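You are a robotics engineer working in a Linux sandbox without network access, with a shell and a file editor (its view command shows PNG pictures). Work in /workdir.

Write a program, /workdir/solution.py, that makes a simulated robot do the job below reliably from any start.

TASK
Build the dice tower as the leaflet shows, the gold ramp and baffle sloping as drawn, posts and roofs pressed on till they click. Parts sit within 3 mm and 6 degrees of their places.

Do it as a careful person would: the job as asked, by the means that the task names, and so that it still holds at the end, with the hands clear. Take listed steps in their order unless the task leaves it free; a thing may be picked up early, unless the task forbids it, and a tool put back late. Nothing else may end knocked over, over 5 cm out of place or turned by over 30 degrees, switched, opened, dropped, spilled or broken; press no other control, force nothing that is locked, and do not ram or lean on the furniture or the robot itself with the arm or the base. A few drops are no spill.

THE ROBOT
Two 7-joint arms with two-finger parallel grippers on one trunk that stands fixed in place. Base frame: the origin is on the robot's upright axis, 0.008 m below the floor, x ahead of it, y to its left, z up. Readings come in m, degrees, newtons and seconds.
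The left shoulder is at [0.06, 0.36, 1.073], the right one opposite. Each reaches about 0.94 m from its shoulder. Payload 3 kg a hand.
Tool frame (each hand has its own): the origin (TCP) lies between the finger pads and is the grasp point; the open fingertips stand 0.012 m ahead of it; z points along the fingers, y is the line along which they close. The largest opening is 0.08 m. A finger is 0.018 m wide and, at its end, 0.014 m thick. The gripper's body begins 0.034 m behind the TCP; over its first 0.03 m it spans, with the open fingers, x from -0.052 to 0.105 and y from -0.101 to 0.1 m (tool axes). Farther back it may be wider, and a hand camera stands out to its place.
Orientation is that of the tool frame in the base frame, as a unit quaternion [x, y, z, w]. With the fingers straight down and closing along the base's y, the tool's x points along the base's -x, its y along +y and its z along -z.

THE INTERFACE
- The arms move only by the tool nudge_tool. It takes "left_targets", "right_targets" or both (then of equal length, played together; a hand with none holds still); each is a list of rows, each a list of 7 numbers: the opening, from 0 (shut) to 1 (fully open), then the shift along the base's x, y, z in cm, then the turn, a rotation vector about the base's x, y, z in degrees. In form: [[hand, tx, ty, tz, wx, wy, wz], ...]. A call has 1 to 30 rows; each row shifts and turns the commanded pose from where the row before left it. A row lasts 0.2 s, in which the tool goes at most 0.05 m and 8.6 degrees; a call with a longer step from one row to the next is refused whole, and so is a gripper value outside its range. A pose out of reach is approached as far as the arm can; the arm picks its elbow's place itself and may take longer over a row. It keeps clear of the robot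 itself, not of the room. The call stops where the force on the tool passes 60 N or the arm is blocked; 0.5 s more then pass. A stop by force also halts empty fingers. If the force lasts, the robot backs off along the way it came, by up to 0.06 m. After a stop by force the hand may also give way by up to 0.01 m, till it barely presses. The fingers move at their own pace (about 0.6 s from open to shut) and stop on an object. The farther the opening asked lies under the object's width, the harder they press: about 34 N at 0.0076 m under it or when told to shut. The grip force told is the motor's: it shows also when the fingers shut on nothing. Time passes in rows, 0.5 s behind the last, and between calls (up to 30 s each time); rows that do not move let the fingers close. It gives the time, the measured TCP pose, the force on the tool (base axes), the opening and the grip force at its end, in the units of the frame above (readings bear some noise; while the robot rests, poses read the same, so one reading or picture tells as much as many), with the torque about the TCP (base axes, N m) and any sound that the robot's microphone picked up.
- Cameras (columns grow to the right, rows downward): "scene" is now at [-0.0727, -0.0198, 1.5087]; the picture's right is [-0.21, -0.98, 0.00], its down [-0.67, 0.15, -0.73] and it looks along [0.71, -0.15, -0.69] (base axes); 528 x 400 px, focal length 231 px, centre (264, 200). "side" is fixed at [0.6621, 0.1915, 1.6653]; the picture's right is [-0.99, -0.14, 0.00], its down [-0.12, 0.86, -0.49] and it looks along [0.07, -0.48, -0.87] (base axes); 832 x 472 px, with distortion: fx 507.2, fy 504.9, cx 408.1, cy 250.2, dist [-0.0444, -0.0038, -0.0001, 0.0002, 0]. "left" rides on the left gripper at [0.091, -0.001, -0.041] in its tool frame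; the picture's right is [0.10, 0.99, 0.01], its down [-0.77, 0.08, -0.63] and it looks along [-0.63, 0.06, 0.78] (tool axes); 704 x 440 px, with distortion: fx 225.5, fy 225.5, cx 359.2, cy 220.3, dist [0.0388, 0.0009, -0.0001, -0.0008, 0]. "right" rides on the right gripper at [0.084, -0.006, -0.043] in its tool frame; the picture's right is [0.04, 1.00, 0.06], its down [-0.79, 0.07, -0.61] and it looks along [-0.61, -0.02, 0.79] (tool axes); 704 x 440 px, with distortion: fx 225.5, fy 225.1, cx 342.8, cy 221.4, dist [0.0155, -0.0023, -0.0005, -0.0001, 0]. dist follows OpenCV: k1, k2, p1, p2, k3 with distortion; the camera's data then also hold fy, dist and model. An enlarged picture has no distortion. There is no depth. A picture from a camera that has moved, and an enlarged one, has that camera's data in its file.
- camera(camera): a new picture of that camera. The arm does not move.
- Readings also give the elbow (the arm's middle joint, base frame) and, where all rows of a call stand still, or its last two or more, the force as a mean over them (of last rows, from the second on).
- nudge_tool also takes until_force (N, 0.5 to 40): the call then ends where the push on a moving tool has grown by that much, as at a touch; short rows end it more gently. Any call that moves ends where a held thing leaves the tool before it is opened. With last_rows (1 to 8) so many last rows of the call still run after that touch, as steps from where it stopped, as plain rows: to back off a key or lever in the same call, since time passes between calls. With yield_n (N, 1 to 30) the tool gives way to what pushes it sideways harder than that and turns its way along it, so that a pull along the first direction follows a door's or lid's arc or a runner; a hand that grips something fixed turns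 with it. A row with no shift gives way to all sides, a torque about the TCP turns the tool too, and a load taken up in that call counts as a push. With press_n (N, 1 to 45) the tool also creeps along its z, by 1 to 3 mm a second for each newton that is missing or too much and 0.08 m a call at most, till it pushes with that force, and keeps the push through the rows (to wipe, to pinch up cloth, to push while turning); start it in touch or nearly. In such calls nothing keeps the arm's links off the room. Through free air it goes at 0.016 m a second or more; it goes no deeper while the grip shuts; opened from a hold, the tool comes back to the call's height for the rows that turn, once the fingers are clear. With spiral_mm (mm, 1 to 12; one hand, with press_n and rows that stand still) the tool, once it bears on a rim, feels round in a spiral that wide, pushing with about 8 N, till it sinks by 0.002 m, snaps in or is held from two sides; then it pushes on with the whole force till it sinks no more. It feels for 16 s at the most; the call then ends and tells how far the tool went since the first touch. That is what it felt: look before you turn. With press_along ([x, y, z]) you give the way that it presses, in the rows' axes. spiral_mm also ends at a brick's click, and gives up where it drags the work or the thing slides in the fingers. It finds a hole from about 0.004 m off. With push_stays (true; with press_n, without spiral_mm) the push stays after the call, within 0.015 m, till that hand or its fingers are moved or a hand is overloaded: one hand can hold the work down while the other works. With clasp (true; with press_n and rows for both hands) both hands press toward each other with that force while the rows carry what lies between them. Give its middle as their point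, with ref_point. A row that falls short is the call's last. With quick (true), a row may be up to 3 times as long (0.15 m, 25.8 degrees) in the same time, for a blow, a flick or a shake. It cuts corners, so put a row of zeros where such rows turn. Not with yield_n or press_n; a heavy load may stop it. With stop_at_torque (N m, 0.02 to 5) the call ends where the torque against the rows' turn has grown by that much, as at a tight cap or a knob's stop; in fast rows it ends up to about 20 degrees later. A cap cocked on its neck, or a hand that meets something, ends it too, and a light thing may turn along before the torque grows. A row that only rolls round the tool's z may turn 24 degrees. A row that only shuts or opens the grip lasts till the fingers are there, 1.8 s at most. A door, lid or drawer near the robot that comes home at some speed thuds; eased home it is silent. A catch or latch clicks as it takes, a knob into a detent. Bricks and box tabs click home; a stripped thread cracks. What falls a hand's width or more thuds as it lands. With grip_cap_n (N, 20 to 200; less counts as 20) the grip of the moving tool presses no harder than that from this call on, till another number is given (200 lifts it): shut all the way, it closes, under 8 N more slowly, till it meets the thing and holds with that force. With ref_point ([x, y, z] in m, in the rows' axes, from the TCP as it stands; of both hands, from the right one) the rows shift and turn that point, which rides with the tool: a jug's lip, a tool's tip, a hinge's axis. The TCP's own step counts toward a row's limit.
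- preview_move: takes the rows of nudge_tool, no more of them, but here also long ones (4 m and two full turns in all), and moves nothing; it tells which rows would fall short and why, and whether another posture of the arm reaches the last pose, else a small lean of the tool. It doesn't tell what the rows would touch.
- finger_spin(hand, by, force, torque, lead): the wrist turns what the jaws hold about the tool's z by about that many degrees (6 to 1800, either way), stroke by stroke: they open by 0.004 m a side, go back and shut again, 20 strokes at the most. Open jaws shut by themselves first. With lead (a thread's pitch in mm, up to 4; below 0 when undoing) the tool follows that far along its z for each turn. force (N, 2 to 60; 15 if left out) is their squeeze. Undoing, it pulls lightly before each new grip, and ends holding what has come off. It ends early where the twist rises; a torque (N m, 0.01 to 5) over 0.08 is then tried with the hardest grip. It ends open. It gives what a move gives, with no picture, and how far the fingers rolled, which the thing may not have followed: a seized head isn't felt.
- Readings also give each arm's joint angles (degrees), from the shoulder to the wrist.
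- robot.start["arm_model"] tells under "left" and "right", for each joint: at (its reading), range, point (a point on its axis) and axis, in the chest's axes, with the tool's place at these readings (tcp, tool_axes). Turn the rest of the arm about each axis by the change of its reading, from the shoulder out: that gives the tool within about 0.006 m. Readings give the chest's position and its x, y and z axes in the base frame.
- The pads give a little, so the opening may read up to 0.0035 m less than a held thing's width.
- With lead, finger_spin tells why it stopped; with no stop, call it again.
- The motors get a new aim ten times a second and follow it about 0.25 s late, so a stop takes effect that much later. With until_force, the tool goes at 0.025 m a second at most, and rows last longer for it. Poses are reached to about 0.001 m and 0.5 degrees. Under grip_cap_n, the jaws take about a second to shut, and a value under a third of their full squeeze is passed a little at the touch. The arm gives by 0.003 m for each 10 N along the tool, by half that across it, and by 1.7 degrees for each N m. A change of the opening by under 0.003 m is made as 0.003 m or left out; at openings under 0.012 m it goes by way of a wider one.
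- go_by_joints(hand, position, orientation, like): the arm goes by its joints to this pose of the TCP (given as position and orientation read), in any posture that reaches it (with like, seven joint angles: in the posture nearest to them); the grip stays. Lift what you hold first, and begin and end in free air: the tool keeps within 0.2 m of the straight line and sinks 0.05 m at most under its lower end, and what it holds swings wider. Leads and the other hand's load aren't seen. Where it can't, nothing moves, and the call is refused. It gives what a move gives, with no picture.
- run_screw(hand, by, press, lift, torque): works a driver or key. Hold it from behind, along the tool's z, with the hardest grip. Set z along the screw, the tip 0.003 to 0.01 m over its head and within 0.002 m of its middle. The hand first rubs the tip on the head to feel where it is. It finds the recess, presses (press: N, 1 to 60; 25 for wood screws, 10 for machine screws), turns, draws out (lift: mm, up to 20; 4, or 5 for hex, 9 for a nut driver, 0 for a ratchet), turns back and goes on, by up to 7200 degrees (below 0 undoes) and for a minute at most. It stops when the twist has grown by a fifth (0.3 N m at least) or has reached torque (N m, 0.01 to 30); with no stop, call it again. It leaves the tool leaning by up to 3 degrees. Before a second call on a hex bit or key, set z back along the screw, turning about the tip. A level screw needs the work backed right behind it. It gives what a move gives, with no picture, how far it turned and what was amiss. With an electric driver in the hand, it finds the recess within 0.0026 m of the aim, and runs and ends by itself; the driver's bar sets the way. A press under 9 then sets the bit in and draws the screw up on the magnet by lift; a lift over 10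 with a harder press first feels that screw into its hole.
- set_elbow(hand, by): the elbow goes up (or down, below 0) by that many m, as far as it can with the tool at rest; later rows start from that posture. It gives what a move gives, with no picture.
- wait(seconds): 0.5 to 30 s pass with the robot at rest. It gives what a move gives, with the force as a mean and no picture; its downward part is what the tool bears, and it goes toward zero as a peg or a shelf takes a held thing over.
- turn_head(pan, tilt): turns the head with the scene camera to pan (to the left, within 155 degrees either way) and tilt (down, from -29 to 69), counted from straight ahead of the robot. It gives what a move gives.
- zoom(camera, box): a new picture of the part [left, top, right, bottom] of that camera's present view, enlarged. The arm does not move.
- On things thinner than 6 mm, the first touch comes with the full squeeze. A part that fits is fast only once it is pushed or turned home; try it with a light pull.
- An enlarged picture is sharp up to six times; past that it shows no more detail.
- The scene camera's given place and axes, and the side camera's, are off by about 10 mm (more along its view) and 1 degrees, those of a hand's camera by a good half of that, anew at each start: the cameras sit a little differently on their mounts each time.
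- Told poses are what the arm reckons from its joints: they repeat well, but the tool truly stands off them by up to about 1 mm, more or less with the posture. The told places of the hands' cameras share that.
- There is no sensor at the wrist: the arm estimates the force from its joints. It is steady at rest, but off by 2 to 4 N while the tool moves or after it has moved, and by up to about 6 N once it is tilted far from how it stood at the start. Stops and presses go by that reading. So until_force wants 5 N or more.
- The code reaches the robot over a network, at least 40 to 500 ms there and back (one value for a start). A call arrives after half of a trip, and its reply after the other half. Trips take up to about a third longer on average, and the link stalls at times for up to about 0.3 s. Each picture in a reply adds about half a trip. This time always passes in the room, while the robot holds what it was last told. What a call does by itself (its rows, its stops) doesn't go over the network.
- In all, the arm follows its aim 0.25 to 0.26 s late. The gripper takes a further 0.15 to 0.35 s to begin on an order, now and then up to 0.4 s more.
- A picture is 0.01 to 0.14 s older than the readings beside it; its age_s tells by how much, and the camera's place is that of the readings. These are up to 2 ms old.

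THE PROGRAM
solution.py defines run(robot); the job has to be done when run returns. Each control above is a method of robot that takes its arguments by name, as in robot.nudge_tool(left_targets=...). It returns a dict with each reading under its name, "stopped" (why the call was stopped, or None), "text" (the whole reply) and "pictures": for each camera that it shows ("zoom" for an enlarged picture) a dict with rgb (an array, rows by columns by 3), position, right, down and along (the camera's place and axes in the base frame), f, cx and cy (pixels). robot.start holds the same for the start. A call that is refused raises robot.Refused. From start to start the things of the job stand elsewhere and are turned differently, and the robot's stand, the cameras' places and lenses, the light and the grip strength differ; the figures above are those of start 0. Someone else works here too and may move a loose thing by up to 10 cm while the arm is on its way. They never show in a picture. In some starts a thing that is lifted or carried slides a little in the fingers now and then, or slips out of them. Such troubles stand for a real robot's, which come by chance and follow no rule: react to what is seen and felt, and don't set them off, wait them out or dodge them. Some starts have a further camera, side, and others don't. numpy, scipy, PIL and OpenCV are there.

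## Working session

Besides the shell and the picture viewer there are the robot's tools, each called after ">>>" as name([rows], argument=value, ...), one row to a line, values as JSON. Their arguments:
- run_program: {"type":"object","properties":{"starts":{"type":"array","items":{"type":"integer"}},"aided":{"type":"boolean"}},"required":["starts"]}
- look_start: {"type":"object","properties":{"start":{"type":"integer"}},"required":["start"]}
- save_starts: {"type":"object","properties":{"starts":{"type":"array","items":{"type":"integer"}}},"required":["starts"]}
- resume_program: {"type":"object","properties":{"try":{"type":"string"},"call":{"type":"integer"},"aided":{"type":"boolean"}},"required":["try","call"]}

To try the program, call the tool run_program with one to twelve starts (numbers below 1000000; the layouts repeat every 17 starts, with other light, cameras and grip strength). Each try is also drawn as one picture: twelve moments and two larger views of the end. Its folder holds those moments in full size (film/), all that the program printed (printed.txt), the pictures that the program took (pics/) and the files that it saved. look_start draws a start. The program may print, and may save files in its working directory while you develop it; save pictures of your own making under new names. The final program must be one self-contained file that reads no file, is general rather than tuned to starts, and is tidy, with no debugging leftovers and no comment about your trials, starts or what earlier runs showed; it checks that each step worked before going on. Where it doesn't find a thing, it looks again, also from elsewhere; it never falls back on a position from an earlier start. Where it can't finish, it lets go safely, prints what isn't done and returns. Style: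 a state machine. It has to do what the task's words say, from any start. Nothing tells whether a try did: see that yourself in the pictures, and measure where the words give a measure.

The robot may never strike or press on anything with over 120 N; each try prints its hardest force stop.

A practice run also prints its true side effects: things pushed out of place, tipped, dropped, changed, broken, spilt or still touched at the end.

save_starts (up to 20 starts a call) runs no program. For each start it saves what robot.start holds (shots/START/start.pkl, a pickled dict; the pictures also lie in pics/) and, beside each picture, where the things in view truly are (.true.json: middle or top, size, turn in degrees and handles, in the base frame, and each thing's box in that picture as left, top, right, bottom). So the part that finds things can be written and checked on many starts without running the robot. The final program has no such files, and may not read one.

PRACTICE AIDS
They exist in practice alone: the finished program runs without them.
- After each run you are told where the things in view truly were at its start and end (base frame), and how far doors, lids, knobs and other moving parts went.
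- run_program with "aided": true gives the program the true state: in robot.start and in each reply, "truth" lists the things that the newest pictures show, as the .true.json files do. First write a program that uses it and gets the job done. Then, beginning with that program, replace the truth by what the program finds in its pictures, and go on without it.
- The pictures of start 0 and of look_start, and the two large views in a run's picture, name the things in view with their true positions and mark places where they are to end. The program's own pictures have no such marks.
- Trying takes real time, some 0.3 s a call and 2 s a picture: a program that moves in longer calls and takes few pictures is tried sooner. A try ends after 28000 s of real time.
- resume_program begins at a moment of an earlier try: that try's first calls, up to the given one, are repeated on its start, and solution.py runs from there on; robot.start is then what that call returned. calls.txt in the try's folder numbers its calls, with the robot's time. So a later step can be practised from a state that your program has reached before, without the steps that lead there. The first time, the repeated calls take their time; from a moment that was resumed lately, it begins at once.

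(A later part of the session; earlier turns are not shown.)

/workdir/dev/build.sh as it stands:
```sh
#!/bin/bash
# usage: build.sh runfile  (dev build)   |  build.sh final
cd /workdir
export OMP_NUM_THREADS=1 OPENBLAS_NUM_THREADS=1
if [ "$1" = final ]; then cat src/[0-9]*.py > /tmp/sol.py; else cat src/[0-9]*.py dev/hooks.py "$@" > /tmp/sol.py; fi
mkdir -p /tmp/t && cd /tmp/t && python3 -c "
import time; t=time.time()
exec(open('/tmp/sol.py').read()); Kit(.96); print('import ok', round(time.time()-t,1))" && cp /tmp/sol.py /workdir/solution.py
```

```bash
cd /workdir && cat src/40_arm.py src/50_table.py
```

```text
# ---------------------------------------------------------------- the arms

UPPER_ARM, FOREARM, FOREARM_KINK = 326.6, 392.8, 12.1
WRIST_BACK, WRIST_ASIDE = 207.0, 88.0
FULLY_OPEN = 80.0
TOUCH_N = 8
EASY_POSTURE = [0, -28, 0, 148, 0, 60, 0]


def pad_solids():
    """A finger's pad with its crossed grooves; its face is at y = 0."""
    angles = np.radians(np.arange(0, 91, 15))
    arc = list(zip(4.35 + 4.4 * np.cos(angles), 7.1 + 4.4 * np.sin(angles)))
    half = [prism([(0, -6), (8.75, -6), (0, 11.5)] + arc, 1.5, 9.5),
            hull(box(0, 8.75, 1.5, 1.5, -6, 2.8), box(2.3, 8.75, 0, 0, -6, 0.5)),
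            hull(prism([(0, 11.5), (8.75, 2.8), (0, 2.8)] + arc, 1.5, 1.5),
                 prism([(2.3, 11.5), (8.75, 5.1), (2.3, 5.1)] + arc, 0, 0))]
    return half + [solid * [-1, 1, 1] for solid in half]


PAD = Shape(pad_solids(), spacing=0.8)
LINK = Shape([hull(box(-9, 9, 7.5, 14, -6, -6), box(-10.5, 10.5, 17, 26, -22, -22)),
              box(-10.5, 10.5, 11, 26, -34, -22)], spacing=3)
TIP = box(-8.75, 8.75, 0, 14, -6, 12)
FINGER = Shape([TIP] + LINK.solids, spacing=3)
BODY = Shape([hull(box(-19, 19, -101, 101, -34, -34), box(-23, 23, -103, 103, -60, -60),
                   box(-30, 30, -104, 104, -155, -110)),
              box(-52, -22, -20, 20, -102, -62), box(75, 130, -26, 26, -82, -37),
              hull(box(28, 36, -8, 8, -120, -105), box(85, 92, -14, 14, -75, -60)),
              hull(ring(46, -110, sides=12), ring(46, -200, sides=12))], spacing=4)
BODY_SKIN = np.vstack([BODY.points, surface(BODY.solids, 6)])
ROUND_HINGE = ring(54, 0)[:, :2]
WRIST_SKIN = surface([hull(box(-48, 0, -52, 52, -82, 52), prism(ROUND_HINGE + [WRIST_ASIDE, 0], -56, 56))], 12)
FOREARM_SKIN = surface([hull(prism(ROUND_HINGE, -125, 125), box(-300, -300, -58, 58, -58, 58))], 14)


def fingers_at(tool, opening, shape=FINGER):
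    return [(shape, tool @ turn(z=side) @ shift(y=opening / 2)) for side in (0, 180)]


@functools.lru_cache(maxsize=None)
def hand_skin(opening):
    skin = np.vstack([FINGER.points, surface(FINGER.solids, 4)])
    return np.vstack([BODY_SKIN] + [carry(pose, skin) for _, pose in fingers_at(np.eye(4), opening)])


def lowest_spot(attitude):
    """Where shut fingers in this attitude touch a level face, from the tool's origin."""
    corners = np.vstack([carry(pose, TIP) for _, pose in fingers_at(attitude, 0)])
    lowest = corners[:, 2].min()
    return np.r_[corners[corners[:, 2] < lowest + 0.5, :2].mean(0), lowest]


def camera_pose(picture):
    right = unit(np.asarray(picture['right'], float))
    return frame_of(1000 * np.asarray(picture['position']), right, unit(np.cross(picture['along'], right)))


class Trouble(Exception):
    """A step did not work out."""


class Arm:
    """One arm with its hand and camera. Moves are reckoned from the measured pose."""

    def __init__(self, robot, side):
        self.robot, self.side, self.reply = robot, side, robot.start
        self.outward = 1 if side == 'left' else -1
        self.shoulder = 1000 * np.add(robot.start['chest position'], robot.start['arm_model'][side]['point'][0])
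        self.lens = robot.start['pictures'][side]
        self.mount = inverse(self.pose) @ camera_pose(self.lens)
        self.mount_error = np.eye(4)
        self.white = np.ones(3)
        self.opening = FULLY_OPEN
        self.clicked = False

    def reading(self, name):
        return np.asarray(self.reply[f'{self.side}_{name}'], float)

    @property
    def pose(self):
        pose = shift(*1000 * self.reading('position'))
        pose[:3, :3] = Rotation.from_quat(self.reading('orientation')).as_matrix()
        return pose

    @property
    def width(self):
        return 1000 * float(self.reading('width'))

    @property
    def wound_up(self):
        """Whether the upper arm or the forearm is twisted so far that the joints may come to their ends."""
        angles = abs(self.reading('joint angles'))
        return angles[2] > 60 or angles[4] > 125

    def station(self, ahead, outward):
        """An upright hand at about the shoulder's height."""
        return shift(*self.shoulder + [ahead, outward * self.outward, -10]) @ DOWN

    def bearing(self, point):
        return float(np.degrees(np.arctan2(point[1] - self.shoulder[1], point[0] - self.shoulder[0])))

    def attitudes(self, point):
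        """All sorts of ways to hold the hand at a point."""
        leans = [(0, 0), (0, -20), (90, 20), (-90, 20), (0, 10), *itertools.product(span(24, 12), (20, 30, 40, 50))]
        return np.array([turn(z=self.bearing(point) + aside) @ turn(y=-lean) @ turn(z=heading) @ DOWN
                         for aside, lean in leans for heading in range(0, 360, 15)])

    def posture(self, tools):
        """With the elbow up: the wrist's and the forearm's frames, and how far the arm is stretched."""
        along = tools[..., :3, 2]
        flange = tools[..., :3, 3] - WRIST_BACK * along
        wrist = flange + WRIST_ASIDE * unit(self.shoulder - flange)
        for _ in range(2):
            out = wrist - self.shoulder
            stretch = length(out)
            bend = np.arccos(np.clip((FOREARM ** 2 + stretch ** 2 - UPPER_ARM ** 2) / (2 * FOREARM * stretch), -1, 1))
            slope = (np.arcsin(out[..., 2] / stretch) - bend - np.radians(FOREARM_KINK))[..., None]
            forearm = unit(out * [1, 1, 0]) * np.cos(slope) + [0, 0, 1] * np.sin(slope)
            back = unit(along * dot(forearm, along)[..., None] - forearm)
            wrist = flange + WRIST_ASIDE * back
        hinge = np.cross(along, back)
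        return frame_of(flange, back, hinge), frame_of(wrist, forearm, hinge), length(wrist - self.shoulder)

    def roll(self, tools, wrist):
        """The last joint's angle from the middle of its range."""
        back, aside = (dot(wrist[..., :3, k], tools[..., :3, 0]) for k in (0, 1))
        return wrap(45 * self.outward - np.degrees(np.arctan2(aside, back)))

    def strain(self, tools):
        """How awkward poses are for the arm; infinite where they are out of reach."""
        wrist, forearm, stretch = self.posture(tools)
        roll = self.roll(tools, wrist)
        lean = np.degrees(np.arccos(np.clip(-tools[..., 2, 2], -1, 1)))
        possible = ((300 < stretch) & (stretch < 715) & (abs(roll) < 155) & (lean < 62)
                    & (dot(forearm[..., :3, 0], tools[..., :3, 2]) < 0.97))
        effort = (np.maximum(stretch - 660, 0) / 40) ** 3 + (roll / 145) ** 8 + (lean / 20) ** 2
        return np.where(possible, effort, np.inf)

    def between(self, start, goal, step, degrees=7.5):
        """Poses from start to goal, turning the way round that the last joint allows."""
        leans, yaws = [], []
        for pose in (start, goal):
            leans.append(unit(np.cross([0, 0, -1], pose[:3, 2])) * tilt_of(pose @ DOWN))
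            yaws.append(yaw_of(turn(*-leans[-1]) @ pose @ DOWN))
        about = [self.roll(pose, self.posture(pose)[0]) + self.bearing(place_of(pose)) for pose in (start, goal)]
        spin = wrap(yaws[1] - yaws[0] - about[1] + about[0]) + about[1] - about[0]
        way, tip = place_of(goal) - place_of(start), leans[1] - leans[0]
        count = int(np.ceil(max(length(way) / step, (abs(spin) + length(tip)) / degrees, 1)))
        return [shift(*place_of(start) + share * way) @ turn(*leans[0] + share * tip) @ turn(z=yaws[0] + share * spin)
                @ DOWN for share in np.arange(1, count + 1) / count]

    def through(self, poses, step, degrees=3):
        """Poses from where the hand is through all of these."""
        return [pose for a, b in zip([self.pose] + poses, poses) for pose in self.between(a, b, step, degrees)]

    def follow(self, poses, **options):
        """Moves through the poses, a row each. Returns whether it got through without a stop."""
        rows = [np.r_[self.opening / FULLY_OPEN, (place_of(b) - place_of(a)) / 10, turn_between(a, b)].tolist()
                for a, b in zip([self.pose] + poses, poses)]
        for first in range(0, len(rows), 30):
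            self.reply = self.robot.nudge_tool(**{f'{self.side}_targets': rows[first:first + 30]}, **options)
            heard = [line for line in self.reply['text'].splitlines() if line.startswith('heard')]
            self.clicked |= any('snap' in line or 'click' in line for line in heard)
            if self.reply['stopped']:
                return False
        return True

    def glide(self, goal, step=12, **options):
        return self.follow(self.between(self.pose, goal, step), **options)

    def rise(self, height, step=12, **options):
        return self.glide(shift(z=height) @ self.pose, step, **options)

    def set_fingers(self, opening):
        self.opening = min(opening, FULLY_OPEN)
        self.follow([self.pose] * 3)

    def unwind_to(self, goal):
        """Goes by the joints to a pose, in an easy posture. Returns whether it got there."""
        try:
            self.reply = self.robot.go_by_joints(
                hand=self.side, position=(place_of(goal) / 1000).tolist(),
                orientation=Rotation.from_matrix(goal[:3, :3]).as_quat().tolist(), like=EASY_POSTURE)
        except self.robot.Refused:
            return False
        return not self.reply['stopped']

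    def look(self, points=None, margin=12.0):
        """An enlarged picture round these points, or the camera's whole view."""
        size = np.array(self.lens['rgb'].shape[1::-1], float) - 0.1
        middle, extent = size / 2, size
        if points is not None:
            seen = carry(inverse(self.pose @ self.mount @ self.mount_error), np.reshape(points, (-1, 3)))
            per_mm = self.lens['f'] / np.maximum(seen[:, 2:], 20)
            pixels = seen[:, :2] * per_mm + [self.lens['cx'], self.lens['cy']]
            low, high = (pixels - margin * per_mm).min(0).clip(0, size), (pixels + margin * per_mm).max(0).clip(0, size)
            middle, extent = (low + high) / 2, size * np.clip(((high - low) / size).max(), 1 / 6, 1)
        corner = np.clip(middle - extent / 2, 0, size - extent)
        self.reply = {**self.reply, **self.robot.zoom(camera=self.side, box=np.r_[corner, corner + extent].tolist())}
        picture = self.reply['pictures']['zoom']
        return View(picture, camera_pose(picture) @ self.mount_error, fingers_at(self.pose, self.width), self.white)


# --------------------------------------------------------------- the table

HEADROOM = 25.0


@dataclass(eq=False)
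class Thing:
    """A thing on the table, with the seat or the rack that it is in. A stray is a part that had to be sought."""
    kind: Kind
    pose: np.ndarray
    seat: Seat = None
    rack: object = None
    stray: bool = False

    @property
    def corners(self):
        return carry(self.pose, self.kind.shape.corners)

    @property
    def middle(self):
        return carry(self.pose, self.kind.shape.middle)

    @property
    def stands(self):
        return tilt_of(self.pose) < 5

    @property
    def tops(self):
        """The places by which a fingertip can draw the thing along, with how much less each is liked."""
        if self.stands:
            return [(carry(self.pose, point), cost) for point, cost in self.kind.tops]
        shape = self.kind.shape
        offsets = np.vstack([np.eye(3), -np.eye(3)]) * 0.35 * np.ptp(shape.corners, axis=0) @ self.pose[:2, :3].T
        tops = np.array([[*self.middle[:2] + offset, self.corners[:, 2].max()]
                         for offset in [0, *offsets[length(offsets) > 10]]])
        return [(top, 0) for top in tops[shape.distance(carry(inverse(self.pose), tops)) < 3]]

    @property
    def footprint(self):
        return self.corners[ConvexHull(self.corners[:, :2]).vertices]


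def pairs_of(things):
    return [(thing.kind.shape, thing.pose) for thing in things]


def corners_of(things):
    return np.vstack([thing.corners for thing in things])


class Table:
    """What is known of the table top.

    The front's frame lies on the near edge, with x inward. Misses are the tool's poses in grips and fits that failed.
    """

    def __init__(self, kit, courtyard_pose):
        self.kit = kit
        self.level = courtyard_pose[2, 3] - PLINTH * kit.scale
        self.courtyard = Thing(kit.courtyard, courtyard_pose)
        self.things = [self.courtyard]
        self.front = None
        self.misses = []

    def copy(self):
        twin = copy.copy(self)
        twin.things = [copy.copy(thing) for thing in self.things]
        twin.courtyard = twin.things[0]
        return twin

    def all_but(self, *some):
        return [thing for thing in self.things if thing not in some]

    def loose(self, *kinds):
        return [thing for thing in self.things if thing.kind in kinds and not thing.seat]

    @property
    def tower(self):
        return [self.courtyard] + [thing for thing in self.things if thing.seat]

    def group(self, thing):
        """What stands together with a thing, the tower or a rack with its stock; the base comes first."""
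        base = thing.rack or thing
        return self.tower if thing in self.tower else [base] + [each for each in self.things if each.rack is base]

    @property
    def ceiling(self):
        """The height over which a hand meets nothing."""
        tallest = max(thing.corners[:, 2].max() for thing in self.tower)
        return max(tallest, self.level + 136 * self.kit.scale) + HEADROOM

    def put_courtyard(self, pose):
        for thing in self.tower:
            thing.pose = pose @ thing.seat.pose if thing.seat else pose

    def put_in(self, thing, seat):
        thing.seat, thing.pose = seat, self.courtyard.pose @ seat.pose

    def open_seats(self):
        """The empty seats of the leaflet's first unfinished step."""
        taken = [thing.seat for thing in self.things]
        steps = ([seat for seat in step if seat not in taken] for step in self.kit.steps)
        return next((step for step in steps if step), [])

    def seat_under(self, thing):
        """The open seat in which a thing sits, or None."""
        for seat, twist in itertools.product(self.open_seats(), thing.kind.turns):
            seated = Thing(seat.kind, self.courtyard.pose @ seat.pose @ twist)
            if seat.kind is thing.kind and length(seated.corners - thing.corners).max() < 3:
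                return seat
        return None


class Terrain:
    """A height map of some things, with a cell for each square millimetre."""
    ORIGIN, CELLS = np.array([200, -1150]), np.array([1000, 2300])
    MARGINS = (1, 3, 6)

    def __init__(self, things, level):
        self.level = level
        self.heights = np.zeros(self.CELLS, np.uint8)
        solids = [carry(thing.pose, solid) for thing in things for solid in thing.kind.shape.solids]
        for solid in sorted(solids, key=lambda corners: corners[:, 2].max()):
            eighths = (8 * (solid[:, :2] - self.ORIGIN))[:, ::-1].round().astype(np.int32)
            height = int(np.clip(np.ceil(solid[:, 2].max() - level), 1, 255))
            cv2.fillConvexPoly(self.heights, cv2.convexHull(eighths), height, shift=3)
        self.widened = [cv2.dilate(self.heights, np.ones((2 * margin + 1,) * 2)) for margin in self.MARGINS]

    def cells(self, points):
        x, y = (np.clip((points[..., k] + (0.5 - self.ORIGIN[k])).astype(int), 0, self.CELLS[k] - 1) for k in (0, 1))
        return x * self.CELLS[1] + y

    def sunk(self, points):
        """For each margin, how deep the deepest of the points lies in something."""
        cells, over = self.cells(points), points[..., 2] - self.level
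        return np.stack([(layer.take(cells) - over).max(-1) for layer in self.widened], -1)

    def rises(self, arm, tools, opening):
        """For each margin, how much higher the hand has to be to keep it."""
        wrist, forearm, _ = arm.posture(tools)
        hand = self.sunk(carry(tools, hand_skin(round(opening)))) + [1, 1.5, 2]
        links = np.maximum(self.sunk(carry(wrist, WRIST_SKIN)), self.sunk(carry(forearm, FOREARM_SKIN)))
        return np.maximum(hand, links[..., -1:] + [5, 15, 30]).clip(0)

    def distances(self):
        """The layer of distances to the nearest thing; below zero within one."""
        outside, inside = (cv2.distanceTransform(mask.astype(np.uint8), cv2.DIST_L2, 5)
                           for mask in (self.heights == 0, self.heights > 0))
        return outside - np.maximum(inside - 1, 0)
```

```bash
cd /workdir && head -c 29500 src/60_scout.py
```

```text
# ----------------------------------------------------------- finding things

ON_TABLE = (4, 4, 0.2, 0, 0, 4)
ALL_YAWS = [turn(z=yaw) for yaw in range(0, 360, 6)]


def flat_shifts(reach, step):
    return grid(span(reach, step), span(reach, step), [0])


def small_yaws(reach, step):
    return [turn(z=yaw) for yaw in span(reach, step)]


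def patches(mask, bridge=0):
    """The pixels of each patch in a mask, the largest first; gaps of up to bridge pixels don't part them."""
    joined = cv2.dilate(mask.astype(np.uint8), np.ones((int(bridge) + 1,) * 2))
    count, labels = cv2.connectedComponents(joined)
    found = [np.argwhere(mask & (labels == label))[:, ::-1] for label in range(1, count)]
    return sorted((pixels for pixels in found if len(pixels) > 20), key=len, reverse=True)


def area_of(points):
    return cv2.contourArea(cv2.convexHull(points[:, :2].astype(np.float32)))


def colour_match(things, view, others):
    """How much of the first thing's outline its colour fills, and how much of a band round them all."""
    kind, per_mm = things[0].kind, view.per_mm(things[0].middle)
    colour = view.coloured(kind.colour)
    free = ~view.covered(others + view.blockers + pairs_of(things[1:]), 2 * per_mm)
    pale = view.covered([(shape, things[0].pose) for shape in kind.pale])
    free &= colour | ~(view.coloured('blue') | view.coloured('red') | pale)
    whole = view.covered(pairs_of(things[:1]))
    band = view.covered(pairs_of(things), 7 * per_mm) & ~view.covered(pairs_of(things), 2 * per_mm)
    return ((colour & whole & free).sum() / max((whole & free).sum(), 0.12 * whole.sum(), 1),
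            (colour & band & free).sum() / max((band & free).sum(), 1))


class Crew:
    """Both arms, of which one works at a time, and what their cameras find out about the table."""

    def __init__(self, robot):
        self.arms = [Arm(robot, 'right'), Arm(robot, 'left')]
        self.out = set(self.arms)
        self.table = None
        self.pad_sightings = {}

    def cruising(self, tool, load=()):
        """The tool's pose raised or lowered till it and its load, given in its frame, just clear everything."""
        lowest = carry(tool, np.vstack([BODY.corners, FINGER.corners, *load]))[:, 2].min()
        return shift(z=self.table.ceiling - lowest) @ tool if self.table else tool

    def travel(self, arm, goal, load=()):
        """Clears the other arm away, then goes up, across and down to the goal. Returns whether the arm got there.

        An empty arm that gets stuck or wound up sets out once more from its easy posture.
        """
        for other in self.out - {arm}:
            self.park(other)
        arrived = self._go_over(arm, goal, load)
        if load or arrived and not arm.wound_up:
            return arrived
        self.park(arm)
        return self._go_over(arm, goal)

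    def park(self, arm):
        station = arm.station(370, 110)
        arrived = self._go_over(arm, station)
        if not arrived:
            arm.rise(70)
        if not (arm.unwind_to(station) or arrived):
            raise Trouble(f'the {arm.side} arm does not get out of the way')
        self.out.discard(arm)

    def _go_over(self, arm, goal, load=()):
        self.out.add(arm)
        start = arm.pose
        height = max(self.cruising(pose, load)[2, 3] for pose in [start] + arm.between(start, goal, 200))
        up, over = (shift(z=max(height - pose[2, 3], 0)) @ pose for pose in (start, goal))
        step = 28 if load else 45
        free = arm.follow(arm.between(start, up, step) + [up] + arm.between(up, over, step) + [over]
                          + arm.between(over, goal, 12) + [goal])
        return free and length(place_of(arm.pose) - place_of(goal)) < 35

    def vantage(self, arm, point, heading=0, distance=290, slants=(18, 34)):
        """A pose, turned by heading, from which the camera sees the point at a slant to the fingers; or None."""
        terrain = Terrain(self.table.things, self.table.level)
        for lean, slant in itertools.product((0, 15, 30), slants):
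            attitude = turn(z=arm.bearing(point)) @ turn(y=-lean) @ turn(z=heading) @ DOWN
            seen_at = place_of(arm.mount) + carry(turn(y=-slant), [0, 0, distance])
            tool = shift(*point - carry(attitude, seen_at)) @ attitude
            tool = max(tool, self.cruising(tool), key=lambda pose: pose[2, 3])
            if arm.strain(tool) < np.inf and not terrain.rises(arm, tool, FULLY_OPEN).any():
                return tool
        return None

    def nearest_arm(self, point):
        return min(self.arms, key=lambda arm: length(point - arm.shoulder) + 60 * (arm not in self.out))

    def views_of(self, corners, headings, arm=None, margin=15, **how):
        middle = (corners.min(0) + corners.max(0)) / 2
        arm = arm or self.nearest_arm(middle)
        poses = [self.vantage(arm, middle, heading, **how) for heading in headings]
        return [arm.look(corners, margin) for pose in poses if pose is not None and self.travel(arm, pose)]

    def overviews(self, near=None):
        """Yields arms and their whole views from station to station, first round and second."""
        right, left = self.arms
        for ahead, offsets in ((530, (-260, -20, 210)), (640, (-330, -130, 110)), (450, (-330, -130, 110))):
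            stations = [(arm, arm.station(ahead, offset)) for arm in (right, left) for offset in offsets]
            if near is not None:
                stations.sort(key=lambda station: abs(station[1][1, 3] - near[1]))
            for arm, pose in stations:
                self.travel(arm, pose)
                yield arm, arm.look()

    def calibrate(self, arm):
        """Learns how the camera sits on the hand from the finger pads, and its tint from the table."""
        for ahead, outward in ((580, -130), (520, -200), (640, -40)):
            self.travel(arm, arm.station(ahead, outward))
            arm.mount_error = np.eye(4)
            sightings = []
            for opening in (14, 46, FULLY_OPEN):
                arm.set_fingers(opening)
                pads = fingers_at(arm.pose, arm.width, PAD)
                view = arm.look([carry(pose, PAD.corners) for _, pose in pads], 14)
                view.blockers = fingers_at(arm.pose, arm.width, LINK)
                sightings.append((view, *edges_of(pads, view, most=300), inverse(view.pose)))
            tries = np.array([shift(*offset) for offset in grid(span(16, 1), span(16, 1), span(18, 3))])
            scores = sum(view.closeness(tries @ told, points[::3], tangents[::3], 1.5 * view.focal / 100)
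                         for view, points, tangents, told in sightings)
            arm.mount_error = inverse(tries[scores.argmax()])
            self.pad_sightings[arm] = sightings
            values, matched = adjust(self._pads_seen(arm), (3, 3, 3, 0.2, 0.2, 0.5), (1.5, 1.2, 0.8, 0.5, 0.3, 0.3))
            arm.mount_error = arm.mount_error @ moved(values)
            if np.concatenate(matched).mean() > 0.55:
                image = arm.look().image
                pixels = image[:len(image) // 2].reshape(-1, 3)
                pixels = pixels[(pixels.min(1) > 0.7 * pixels.max(1)) & (pixels.min(1) > 30) & (pixels.max(1) < 250)]
                if len(pixels):
                    arm.white = np.median(pixels / pixels.mean(1, keepdims=True), axis=0)
                return
        raise Trouble(f'the {arm.side} camera does not make out its fingers')

    def _pads_seen(self, arm):
        return [(view, points, tangents, lambda values, told=told: inverse(arm.mount_error @ moved(values)) @ told)
                for view, points, tangents, told in self.pad_sightings[arm]]

    def find_courtyard(self):
        """Finds the courtyard by its lawn, and from it the table's height and the kit's size."""
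        kit = Kit(0.96)
        for arm, wide in self.overviews():
            for pixels in patches(wide.coloured('green'))[:3]:
                pose, eye = self._courtyard_at(kit, arm, wide, pixels)
                if pose is not None and self._measure_courtyard(kit, arm, pose, eye):
                    return
        raise Trouble('the courtyard is nowhere to be seen')

    @staticmethod
    def _courtyard_at(kit, arm, wide, pixels):
        below = 100 * np.sqrt(7300 / max(area_of(wide.on_level(pixels, wide.eye[2] - 100)), 1))
        lawn = wide.on_level(pixels, wide.eye[2] - below).mean(0)
        if not 220 < below < 600 or length((lawn - arm.shoulder)[:2]) > 900:
            return None, None
        view = arm.look(lawn, 140)
        found = []
        for farther in (0.92, 1.0, 1.08):
            pivot = view.eye + farther * (lawn - view.eye)
            pose = shift(*pivot + np.multiply([98, 0, 10], kit.scale))
            pairs = [(kit.courtyard.shape, pose)]
            guesses = sweep(pairs, [view], (), pivot, ALL_YAWS, flat_shifts(15, 3), 5, 2)
            change, share = fits(pairs, [view], (), pose, (15, 15, 15, 0, 0, 5), guesses, (6, 5, 4, 3, 2, 1.5, 1))[0]
            found.append((share, change @ pose))
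        share, pose = max(found, key=lambda fit: fit[0])
        return (pose, view.eye) if share > 0.4 else (None, None)

    def _measure_courtyard(self, kit, arm, pose, eye):
        """One view leaves size and distance open; views from all round settle both, and the camera's tilt."""
        def placed(values):
            return shift(*values[6:9]) @ rough @ turn(z=values[9]) @ swell(1 + values[10] / 100)

        self.table = Table(kit, pose)
        plinth = carry(pose, box(-90, 56, -56, 56, 0, 0))
        views = self.views_of(plinth, np.array([85, 0, -90, -180]) * arm.outward, arm, 25, slants=(24, 36))
        if len(views) < 3:
            return False
        seen = [(view, *edges_of([(kit.courtyard.shape, pose)], view)) for view in views]
        tries = np.array([about(eye, swell(factor)) for factor in 1 + span(0.14, 0.003)])
        scores = sum(view.closeness(inverse(view.pose) @ tries, points, tangents, 3 * view.per_mm(place_of(pose)))
                     for view, points, tangents in seen)
        rough = tries[scores.argmax()] @ pose
        sightings = [(view, points, tangents,
                      lambda values, view=view: inverse(view.pose @ moved(values)) @ placed(values) @ inverse(pose))
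                     for view, points, tangents in seen]
        values, matched = adjust(sightings + self._pads_seen(arm), (2, 2, 2, 0.5, 0.5, 0.5, 5, 5, 5, 3, 2),
                                 (4, 3, 2.5, 2, 1.5, 1, 0.7, 0.5, 0.5))
        if np.concatenate(matched[:len(views)]).mean() < 0.4:
            return False
        arm.mount_error = arm.mount_error @ moved(values)
        final = placed(values)
        self.table = Table(Kit(kit.scale * final[2, 2]), shift(*place_of(final)) @ turn(z=yaw_of(final)))
        return True

    def find_leaflet(self):
        """The leaflet's card stands behind the parts, and the hands have to keep clear of it."""
        table, leaflet = self.table, self.table.kit.leaflet
        foot = np.r_[table.courtyard.middle[:2] + [220, 0], table.level]
        views, found = [], []
        for _, wide in itertools.islice(self.overviews(near=foot), 5):
            views = views[-1:] + [wide]
            for size in 1.01 + span(0.09, 0.03) if len(views) > 1 else ():
                pose = shift(*foot) @ swell(size)
                pairs = [(leaflet.shape, pose)]
                guesses = sweep(pairs, views, (), foot, small_yaws(36, 3),
                                grid(span(200, 10), span(300, 10), [0]), 10, 2)
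                change, share = fits(pairs, views, (), pose, (20, 20, 0, 0, 0, 5), guesses, (16, 12, 9, 7, 5, 4))[0]
                found.append((share, change @ pose))
            share, pose = max(found, key=lambda fit: fit[0], default=(0, None))
            if share > 0.55:
                break
        if share > 0.3:
            table.things.append(Thing(leaflet, pose))

    def stocked(self, kind, pose):
        """A thing of this kind, and what stands in it if it is a rack."""
        kit = self.table.kit
        stock = {kit.post_rack: kit.post, kit.wall_rack: kit.plain}.get(kind)
        base = Thing(kind, pose)
        return [base] + [Thing(stock, pose @ shift(x * kit.scale, 0, SLOT_FLOOR * kit.scale), rack=base)
                         for x in (SLOTS if stock else ())]

    def hunt(self, wanted, near):
        """Looks from station to station for an upright thing of each wanted kind. Returns the kinds not found."""
        wanted = list(wanted)
        for arm, wide in self.overviews(near):
            self.spot(wanted, arm, wide)
            if not wanted:
                break
        return wanted

    def spot(self, wanted, arm, wide):
        """Tries the wanted kinds on each coloured patch that no known thing accounts for."""
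        table = self.table
        per_mm = wide.focal / (wide.eye[2] - table.level)
        for colour in dict.fromkeys(kind.colour for kind in wanted):
            unknown = wide.coloured(colour)
            while kinds := [kind for kind in dict.fromkeys(wanted) if kind.colour == colour]:
                unknown &= ~wide.covered(pairs_of(table.things) + wide.blockers, 4 * per_mm)
                pixels = next(iter(patches(unknown, 0 if colour == 'red' else 8 * per_mm)), None)
                if pixels is None:
                    break
                things = self._identify(kinds, arm, wide.on_level(pixels, table.level + 10))
                if things:
                    table.things += things
                    wanted.remove(things[0].kind)
                else:
                    unknown[pixels[:, 1], pixels[:, 0]] = False

    def _identify(self, kinds, arm, ground):
        """The things of the first of these kinds that this patch of ground turns out to be."""
        middle, area = ground.mean(0), area_of(ground)
        kinds = [kind for kind in kinds if max(150, 0.2 * area_of(kind.shape.corners)) < area < 150000]
        if (not kinds or abs(middle[1] - arm.pose[1, 3]) > 300
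                or min(length((middle - each.shoulder)[:2]) for each in self.arms) > 960):
            return []
        view = arm.look(ground, 35)
        return next(filter(None, (self._recognise(kind, view, ground) for kind in kinds)), [])

    def _recognise(self, kind, view, ground):
        """The things that a part of this kind on this patch of ground makes, if the view bears it out."""
        others = pairs_of(self.table.things)
        step = float(np.clip(kind.shape.radius / 14, 2, 5))
        middle = np.r_[(ground.min(0) + ground.max(0))[:2] / 2, self.table.level]
        rim = cv2.convexHull((ground - middle)[:, :2].astype(np.float32))
        shifts = flat_shifts(np.ptp(ground, axis=0).max() / 2 + 15, step)
        shifts = shifts[[cv2.pointPolygonTest(rim, (x, y), True) > -15 for x, y, _ in shifts]]
        both = [view, view.stencil(kind.colour)]
        pose = shift(*middle) @ kind.rests[0]
        pairs = pairs_of(self.stocked(kind, pose))
        guesses = sweep(pairs, both, (), middle, ALL_YAWS[:len(ALL_YAWS) // len(kind.turns)], shifts, 1.4 * step, 5)
        best = (0.0, [])
        for change, share in fits(pairs, [view], others, shift(*middle), (4, 4, 0.5, 0, 0, 4), guesses,
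                                  (5, 4, 3, 2, 1.4, 1)):
            things = self.stocked(kind, change @ pose)
            fill, spill = colour_match(things, view, others)
            if share > 0.5 and fill > 0.8 and (spill < 0.25 or len(things) > 1):
                least = least_presence(pairs_of(things), [view], others)
                if least > 0.4 and share + least + fill - spill > best[0]:
                    best = (share + least + fill - spill, things)
        return best[1]

    def inspect_racks(self):
        """Fits the racks from close by and tells their walls apart."""
        kit, table = self.table.kit, self.table
        tints = {}
        for rack in sorted(table.loose(kit.post_rack, kit.wall_rack), key=lambda thing: -thing.pose[1, 3]):
            group = table.group(rack)
            others = pairs_of(table.all_but(*group))
            arm = self.nearest_arm(rack.middle)
            facing = wrap(yaw_of(rack.pose) - arm.bearing(rack.middle), 180)
            views = self.views_of(corners_of(group), (facing - 22, facing + 22), arm, slants=(36,))
            shifts = flat_shifts(8, 1) + [0, 0, table.level - rack.pose[2, 3]]
            guesses = sweep(pairs_of(group), views, others, rack.middle, small_yaws(2, 1), shifts, 1.5, 3)
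            change, share = fits(pairs_of(group), views, others, rack.pose, ON_TABLE, guesses, (1.5, 1, 0.7, 0.5))[0]
            if share < 0.35:
                raise Trouble(f'the {rack.kind.name} does not look as it should')
            change = shift(z=table.level - (change @ rack.pose)[2, 3]) @ change
            for thing in group:
                thing.pose = change @ thing.pose
            for wall in group:
                if wall.kind is kit.plain:
                    tints[wall] = [self._warmth(wall, views, across, heights)
                                   for across, heights in ((26, (42, 44, 46)), (8, (20, 24, 28)))]
        self._tell_walls_apart(tints)

    def _tell_walls_apart(self, tints):
        """The window walls are cream. Of the grey ones, the gate wall lets the rack show through its middle."""
        kit = self.table.kit
        walls = sorted(tints, key=lambda wall: 2 * tints[wall][0] + tints[wall][1])
        for wall in walls[4:]:
            wall.kind = kit.window
        max(walls[:4], key=lambda wall: tints[wall][1]).kind = kit.gate

    def _warmth(self, wall, views, across, heights):
        """How much redder than blue a wall looks there."""
        colours = []
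        for view in views:
            side = 2 * np.sign(carry(inverse(wall.pose), view.eye)[0])
            points = carry(wall.pose, grid([side], span(across, 2), heights) * self.table.kit.scale)
            colours.append(view.sample(view.project(points)) / view.white)
        red, _, blue = np.vstack(colours).T
        return float(np.median((red - blue) / (red + blue + 1)))

    def find_front(self):
        """Finds the table's near edge, which runs across the racks; else keeps behind the nearest thing."""
        table = self.table
        rack = table.loose(table.kit.post_rack)[0].pose
        frame = shift(*place_of(rack)) @ turn(z=wrap(yaw_of(rack), 180))
        nearest = min(carry(inverse(frame), thing.corners)[:, 0].min() for thing in table.things)
        table.front = frame @ shift(nearest)
        line = grid([0], span(220, 4), [0])
        tangents = np.tile([0.0, 1.0, 0.0], (len(line), 1))
        for aside in (-100, 100):
            arm = self.nearest_arm(carry(frame, [0, aside, 0]))
            pose = self.vantage(arm, carry(frame, [nearest - 100, aside, 0]), distance=330)
            if pose is None or not self.travel(arm, pose):
                continue
            view = arm.look()
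            for x in np.arange(nearest + 15, nearest - 220, -1):
                tries = np.array([frame @ shift(x, aside) @ turn(z=yaw) for yaw in span(2, 0.5)])
                scores = view.closeness(inverse(view.pose) @ tries, line, tangents, 3)
                if scores.max() > 0.55:
                    table.front = tries[scores.argmax()]
                    return

    def survey(self):
        for arm in reversed(self.arms):
            self.calibrate(arm)
        self.find_courtyard()
        self.find_leaflet()
        kit = self.table.kit
        missing = self.hunt([kit.post_rack] + 2 * [kit.wall_rack] + [kit.baffle, kit.ramp, kit.crown] + 4 * [kit.roof],
                            near=place_of(self.arms[0].station(0, 400)))
        if missing and missing[0] not in kit.parts:
            raise Trouble(f'the {missing[0].name} is nowhere to be seen')
        self.inspect_racks()
        self.find_front()
        for kind in missing:
            self.table.things.append(Thing(kind, self.table.courtyard.pose))
            self.comb(self.table.things[-1])

    def sight(self, arm, thing, reach=10, twist=6):
        """Whether a thing and what stands with it are there; corrects their place by up to about so much."""
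        group = self.table.group(thing)
        views = [arm.look(corners_of(group), reach + 2)]
        pairs, others, middle = pairs_of(group), pairs_of(self.table.all_but(*group)), group[0].middle
        step = np.sqrt(reach / 10)
        guesses = sweep(pairs, views, others, middle, small_yaws(twist, step), flat_shifts(reach, step), 1.5 * step, 3)
        change, share = refit(pairs, views, others, shift(*middle), ON_TABLE)
        farther, better = fits(pairs, views, others, shift(*middle), ON_TABLE, guesses,
                               (2 * step, 2, 1.4, 1, 0.6, 0.4))[0]
        if better > share + 0.05:
            change, share = farther, better - 0.1
        for each in group if share > 0.42 else ():
            each.pose = change @ each.pose
        return share > 0.42

    def visits(self, thing, **how):
        """Yields an arm each time that its camera has come to another side of a thing."""
        arm = self.nearest_arm(thing.middle)
        arm.opening = FULLY_OPEN
        for heading in (0, -90, 90):
            pose = self.vantage(arm, thing.middle, heading, **how)
            if pose is not None and self.travel(arm, pose):
                yield arm

    def views_round(self, corners, margin, slants):
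        arm = self.nearest_arm(corners.mean(0))
        arm.opening = FULLY_OPEN
        return self.views_of(corners, np.array([100, 45, -15, -75, -135, -190]) * arm.outward,
                             arm, margin, slants=slants)

    def sees_seated(self, arm, thing):
        """Whether a part shows in its seat rather than above it, from where the arm is or else from another side."""
        others = pairs_of(self.table.all_but(thing))
        for each in itertools.chain([arm], self.visits(thing, slants=(38, 28))):
            if self.sight(each, thing):
                views = [each.look(thing.corners)]
                seated, raised = (presence((thing.kind.shape, shift(z=z) @ thing.pose), views, others) for z in (0, 5))
                if seated > max(0.5, raised + 0.2):
                    return True
        return False

    def roll_call(self, doubtful):
        """Looks at everything again and seeks the parts that aren't there; the doubtful one in any case."""
        table, courtyard = self.table, self.table.courtyard
        if not any(self.sight(arm, courtyard, 120, 45) and self.sight(arm, courtyard)
                   for arm in self.visits(courtyard, distance=360)):
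            raise Trouble('the courtyard is not found again')
        for part in sorted(table.loose(*table.kit.parts), key=lambda part: part is not doubtful):
            if part is doubtful or not (part.rack or any(self.sight(arm, part) for arm in self.visits(part))):
                self.comb(part)

    def comb(self, part):
        """Seeks a part from field to field, outward from where it is thought to be."""
        fields = part.middle + np.vstack([np.zeros(3), ring(170, 0, sides=6), ring(330, 0, sides=12),
                                          ring(490, 0, sides=18)])
        on_table = carry(inverse(self.table.front), fields)[:, 0] > -60
        if not any(self.seek(part, field) for field in fields[on_table]):
            raise Trouble(f'the {part.kind.name} is nowhere to be seen')

    def seek(self, thing, near):
        """Looks for a part, however it lies, in the field round a point. Returns whether it is there."""
        table, kind = self.table, thing.kind
        middle = np.r_[near[:2], table.level]
        views = self.views_round(middle + box(-100, 100, -100, 100, 0, 40), 0, (22, 34))
        if len(views) < 3:
            return False
        poses = self._guesses(thing, views, middle + flat_shifts(130, CELL / 2))
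        poses += [thing.pose] + [table.courtyard.pose @ seat.pose for seat in table.open_seats() if seat.kind is kind]
        found = self._likeliest(thing, poses, views, [np.eye(4)], cube(12, 1.5), (3, 2, 1.4, 1, 0.7))
        found = self._likeliest(thing, distinct(found, kind.shape.middle, 4, 5), views, *FINE_SEARCH)
        for _ in range(2):
            places = np.reshape([carry(pose, kind.shape.middle) for _, pose in found], (-1, 3))
            here = length(places - places[:1]) < 30
            if found and self._confirm(thing, distinct(itertools.compress(found, here), kind.shape.middle, 3, 3)):
                return True
            found = list(itertools.compress(found, ~here))
        return False

    def _hiders(self, thing):
        """What to leave out of a picture when a part's colour is sought: all else or, if it lies on top, its twins."""
        others = self.table.all_but(thing)
        return pairs_of(others), pairs_of(other for other in others if other.kind is thing.kind)

    def _guesses(self, thing, views, floor):
        """Rough poses of a part over a floor: by its colour for a roof, which has few edges, else by those."""
        table, kind = self.table, thing.kind
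        others = pairs_of(table.all_but(thing))
        if kind is table.kit.roof:
            poses = []
            for known in self._hiders(thing):
                spot = coloured_spot(views, kind.colour, floor[::3], known)
                pose = shift(*spot - kind.shape.middle)
                changes = sweep([(kind.shape, pose)], views, others, spot, attitudes(kind, 5), cube(8, 2), 2, 6)
                poses += [change @ pose for change in changes]
            return poses
        points, scores = edges_in_space(views, floor, others)
        voted = list(votes(kind, points, scores, table.level)) if len(points) else []
        upright = [vote for vote in voted if tilt_of(vote[1]) < 25]
        return distinct(voted, kind.shape.middle, 9, 8) + distinct(upright, kind.shape.middle, 9, 3)

    def _likeliest(self, thing, poses, views, *search):
        """Plausible fits from near these poses with their merits, the best first."""
        kind, others = thing.kind, pairs_of(self.table.all_but(thing))
        found = []
        for share, pose in polish(kind, poses, views, others, *search):
            if share > 0.35 and has_room(kind.shape, pose, others, self.table.level):
                each = np.mean([presence((kind.shape, pose), [view], others) for view in views])
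                fills = [colour_match([Thing(kind, pose)], view, known)[0]
                         for view in views for known in self._hiders(thing) if kind.colour]
                merit = (share + each) / 2 - tilt_of(pose) / 2500 - max(0.8 - max(fills, default=1), 0)
                found.append((merit, pose))
        return sorted((fit for fit in found if fit[0] > 0.42), key=lambda fit: -fit[0])

    def _confirm(self, thing, poses):
        """Settles the thing's pose from close by, trying it end for end too. Returns whether it is there."""
        shape = thing.kind.shape
        views = self.views_round(carry(poses[0], shape.corners), 18, (38, 28))
        poses += [poses[0] @ about(shape.middle - lower * UP, turn(y=180)) for lower in (0, 7)]
        merit, pose = next(iter(self._likeliest(thing, poses, views, *FINE_SEARCH)), (0, None))
        if merit > 0.55:
            thing.pose, thing.rack, thing.stray = settled(shape, pose, self.table.level), None, True
        return merit > 0.55
```

```bash
cd /workdir && dev/build.sh final && cmp solution.py /tmp/final_046.py && echo same
```

```text
import ok 3.1
same
```

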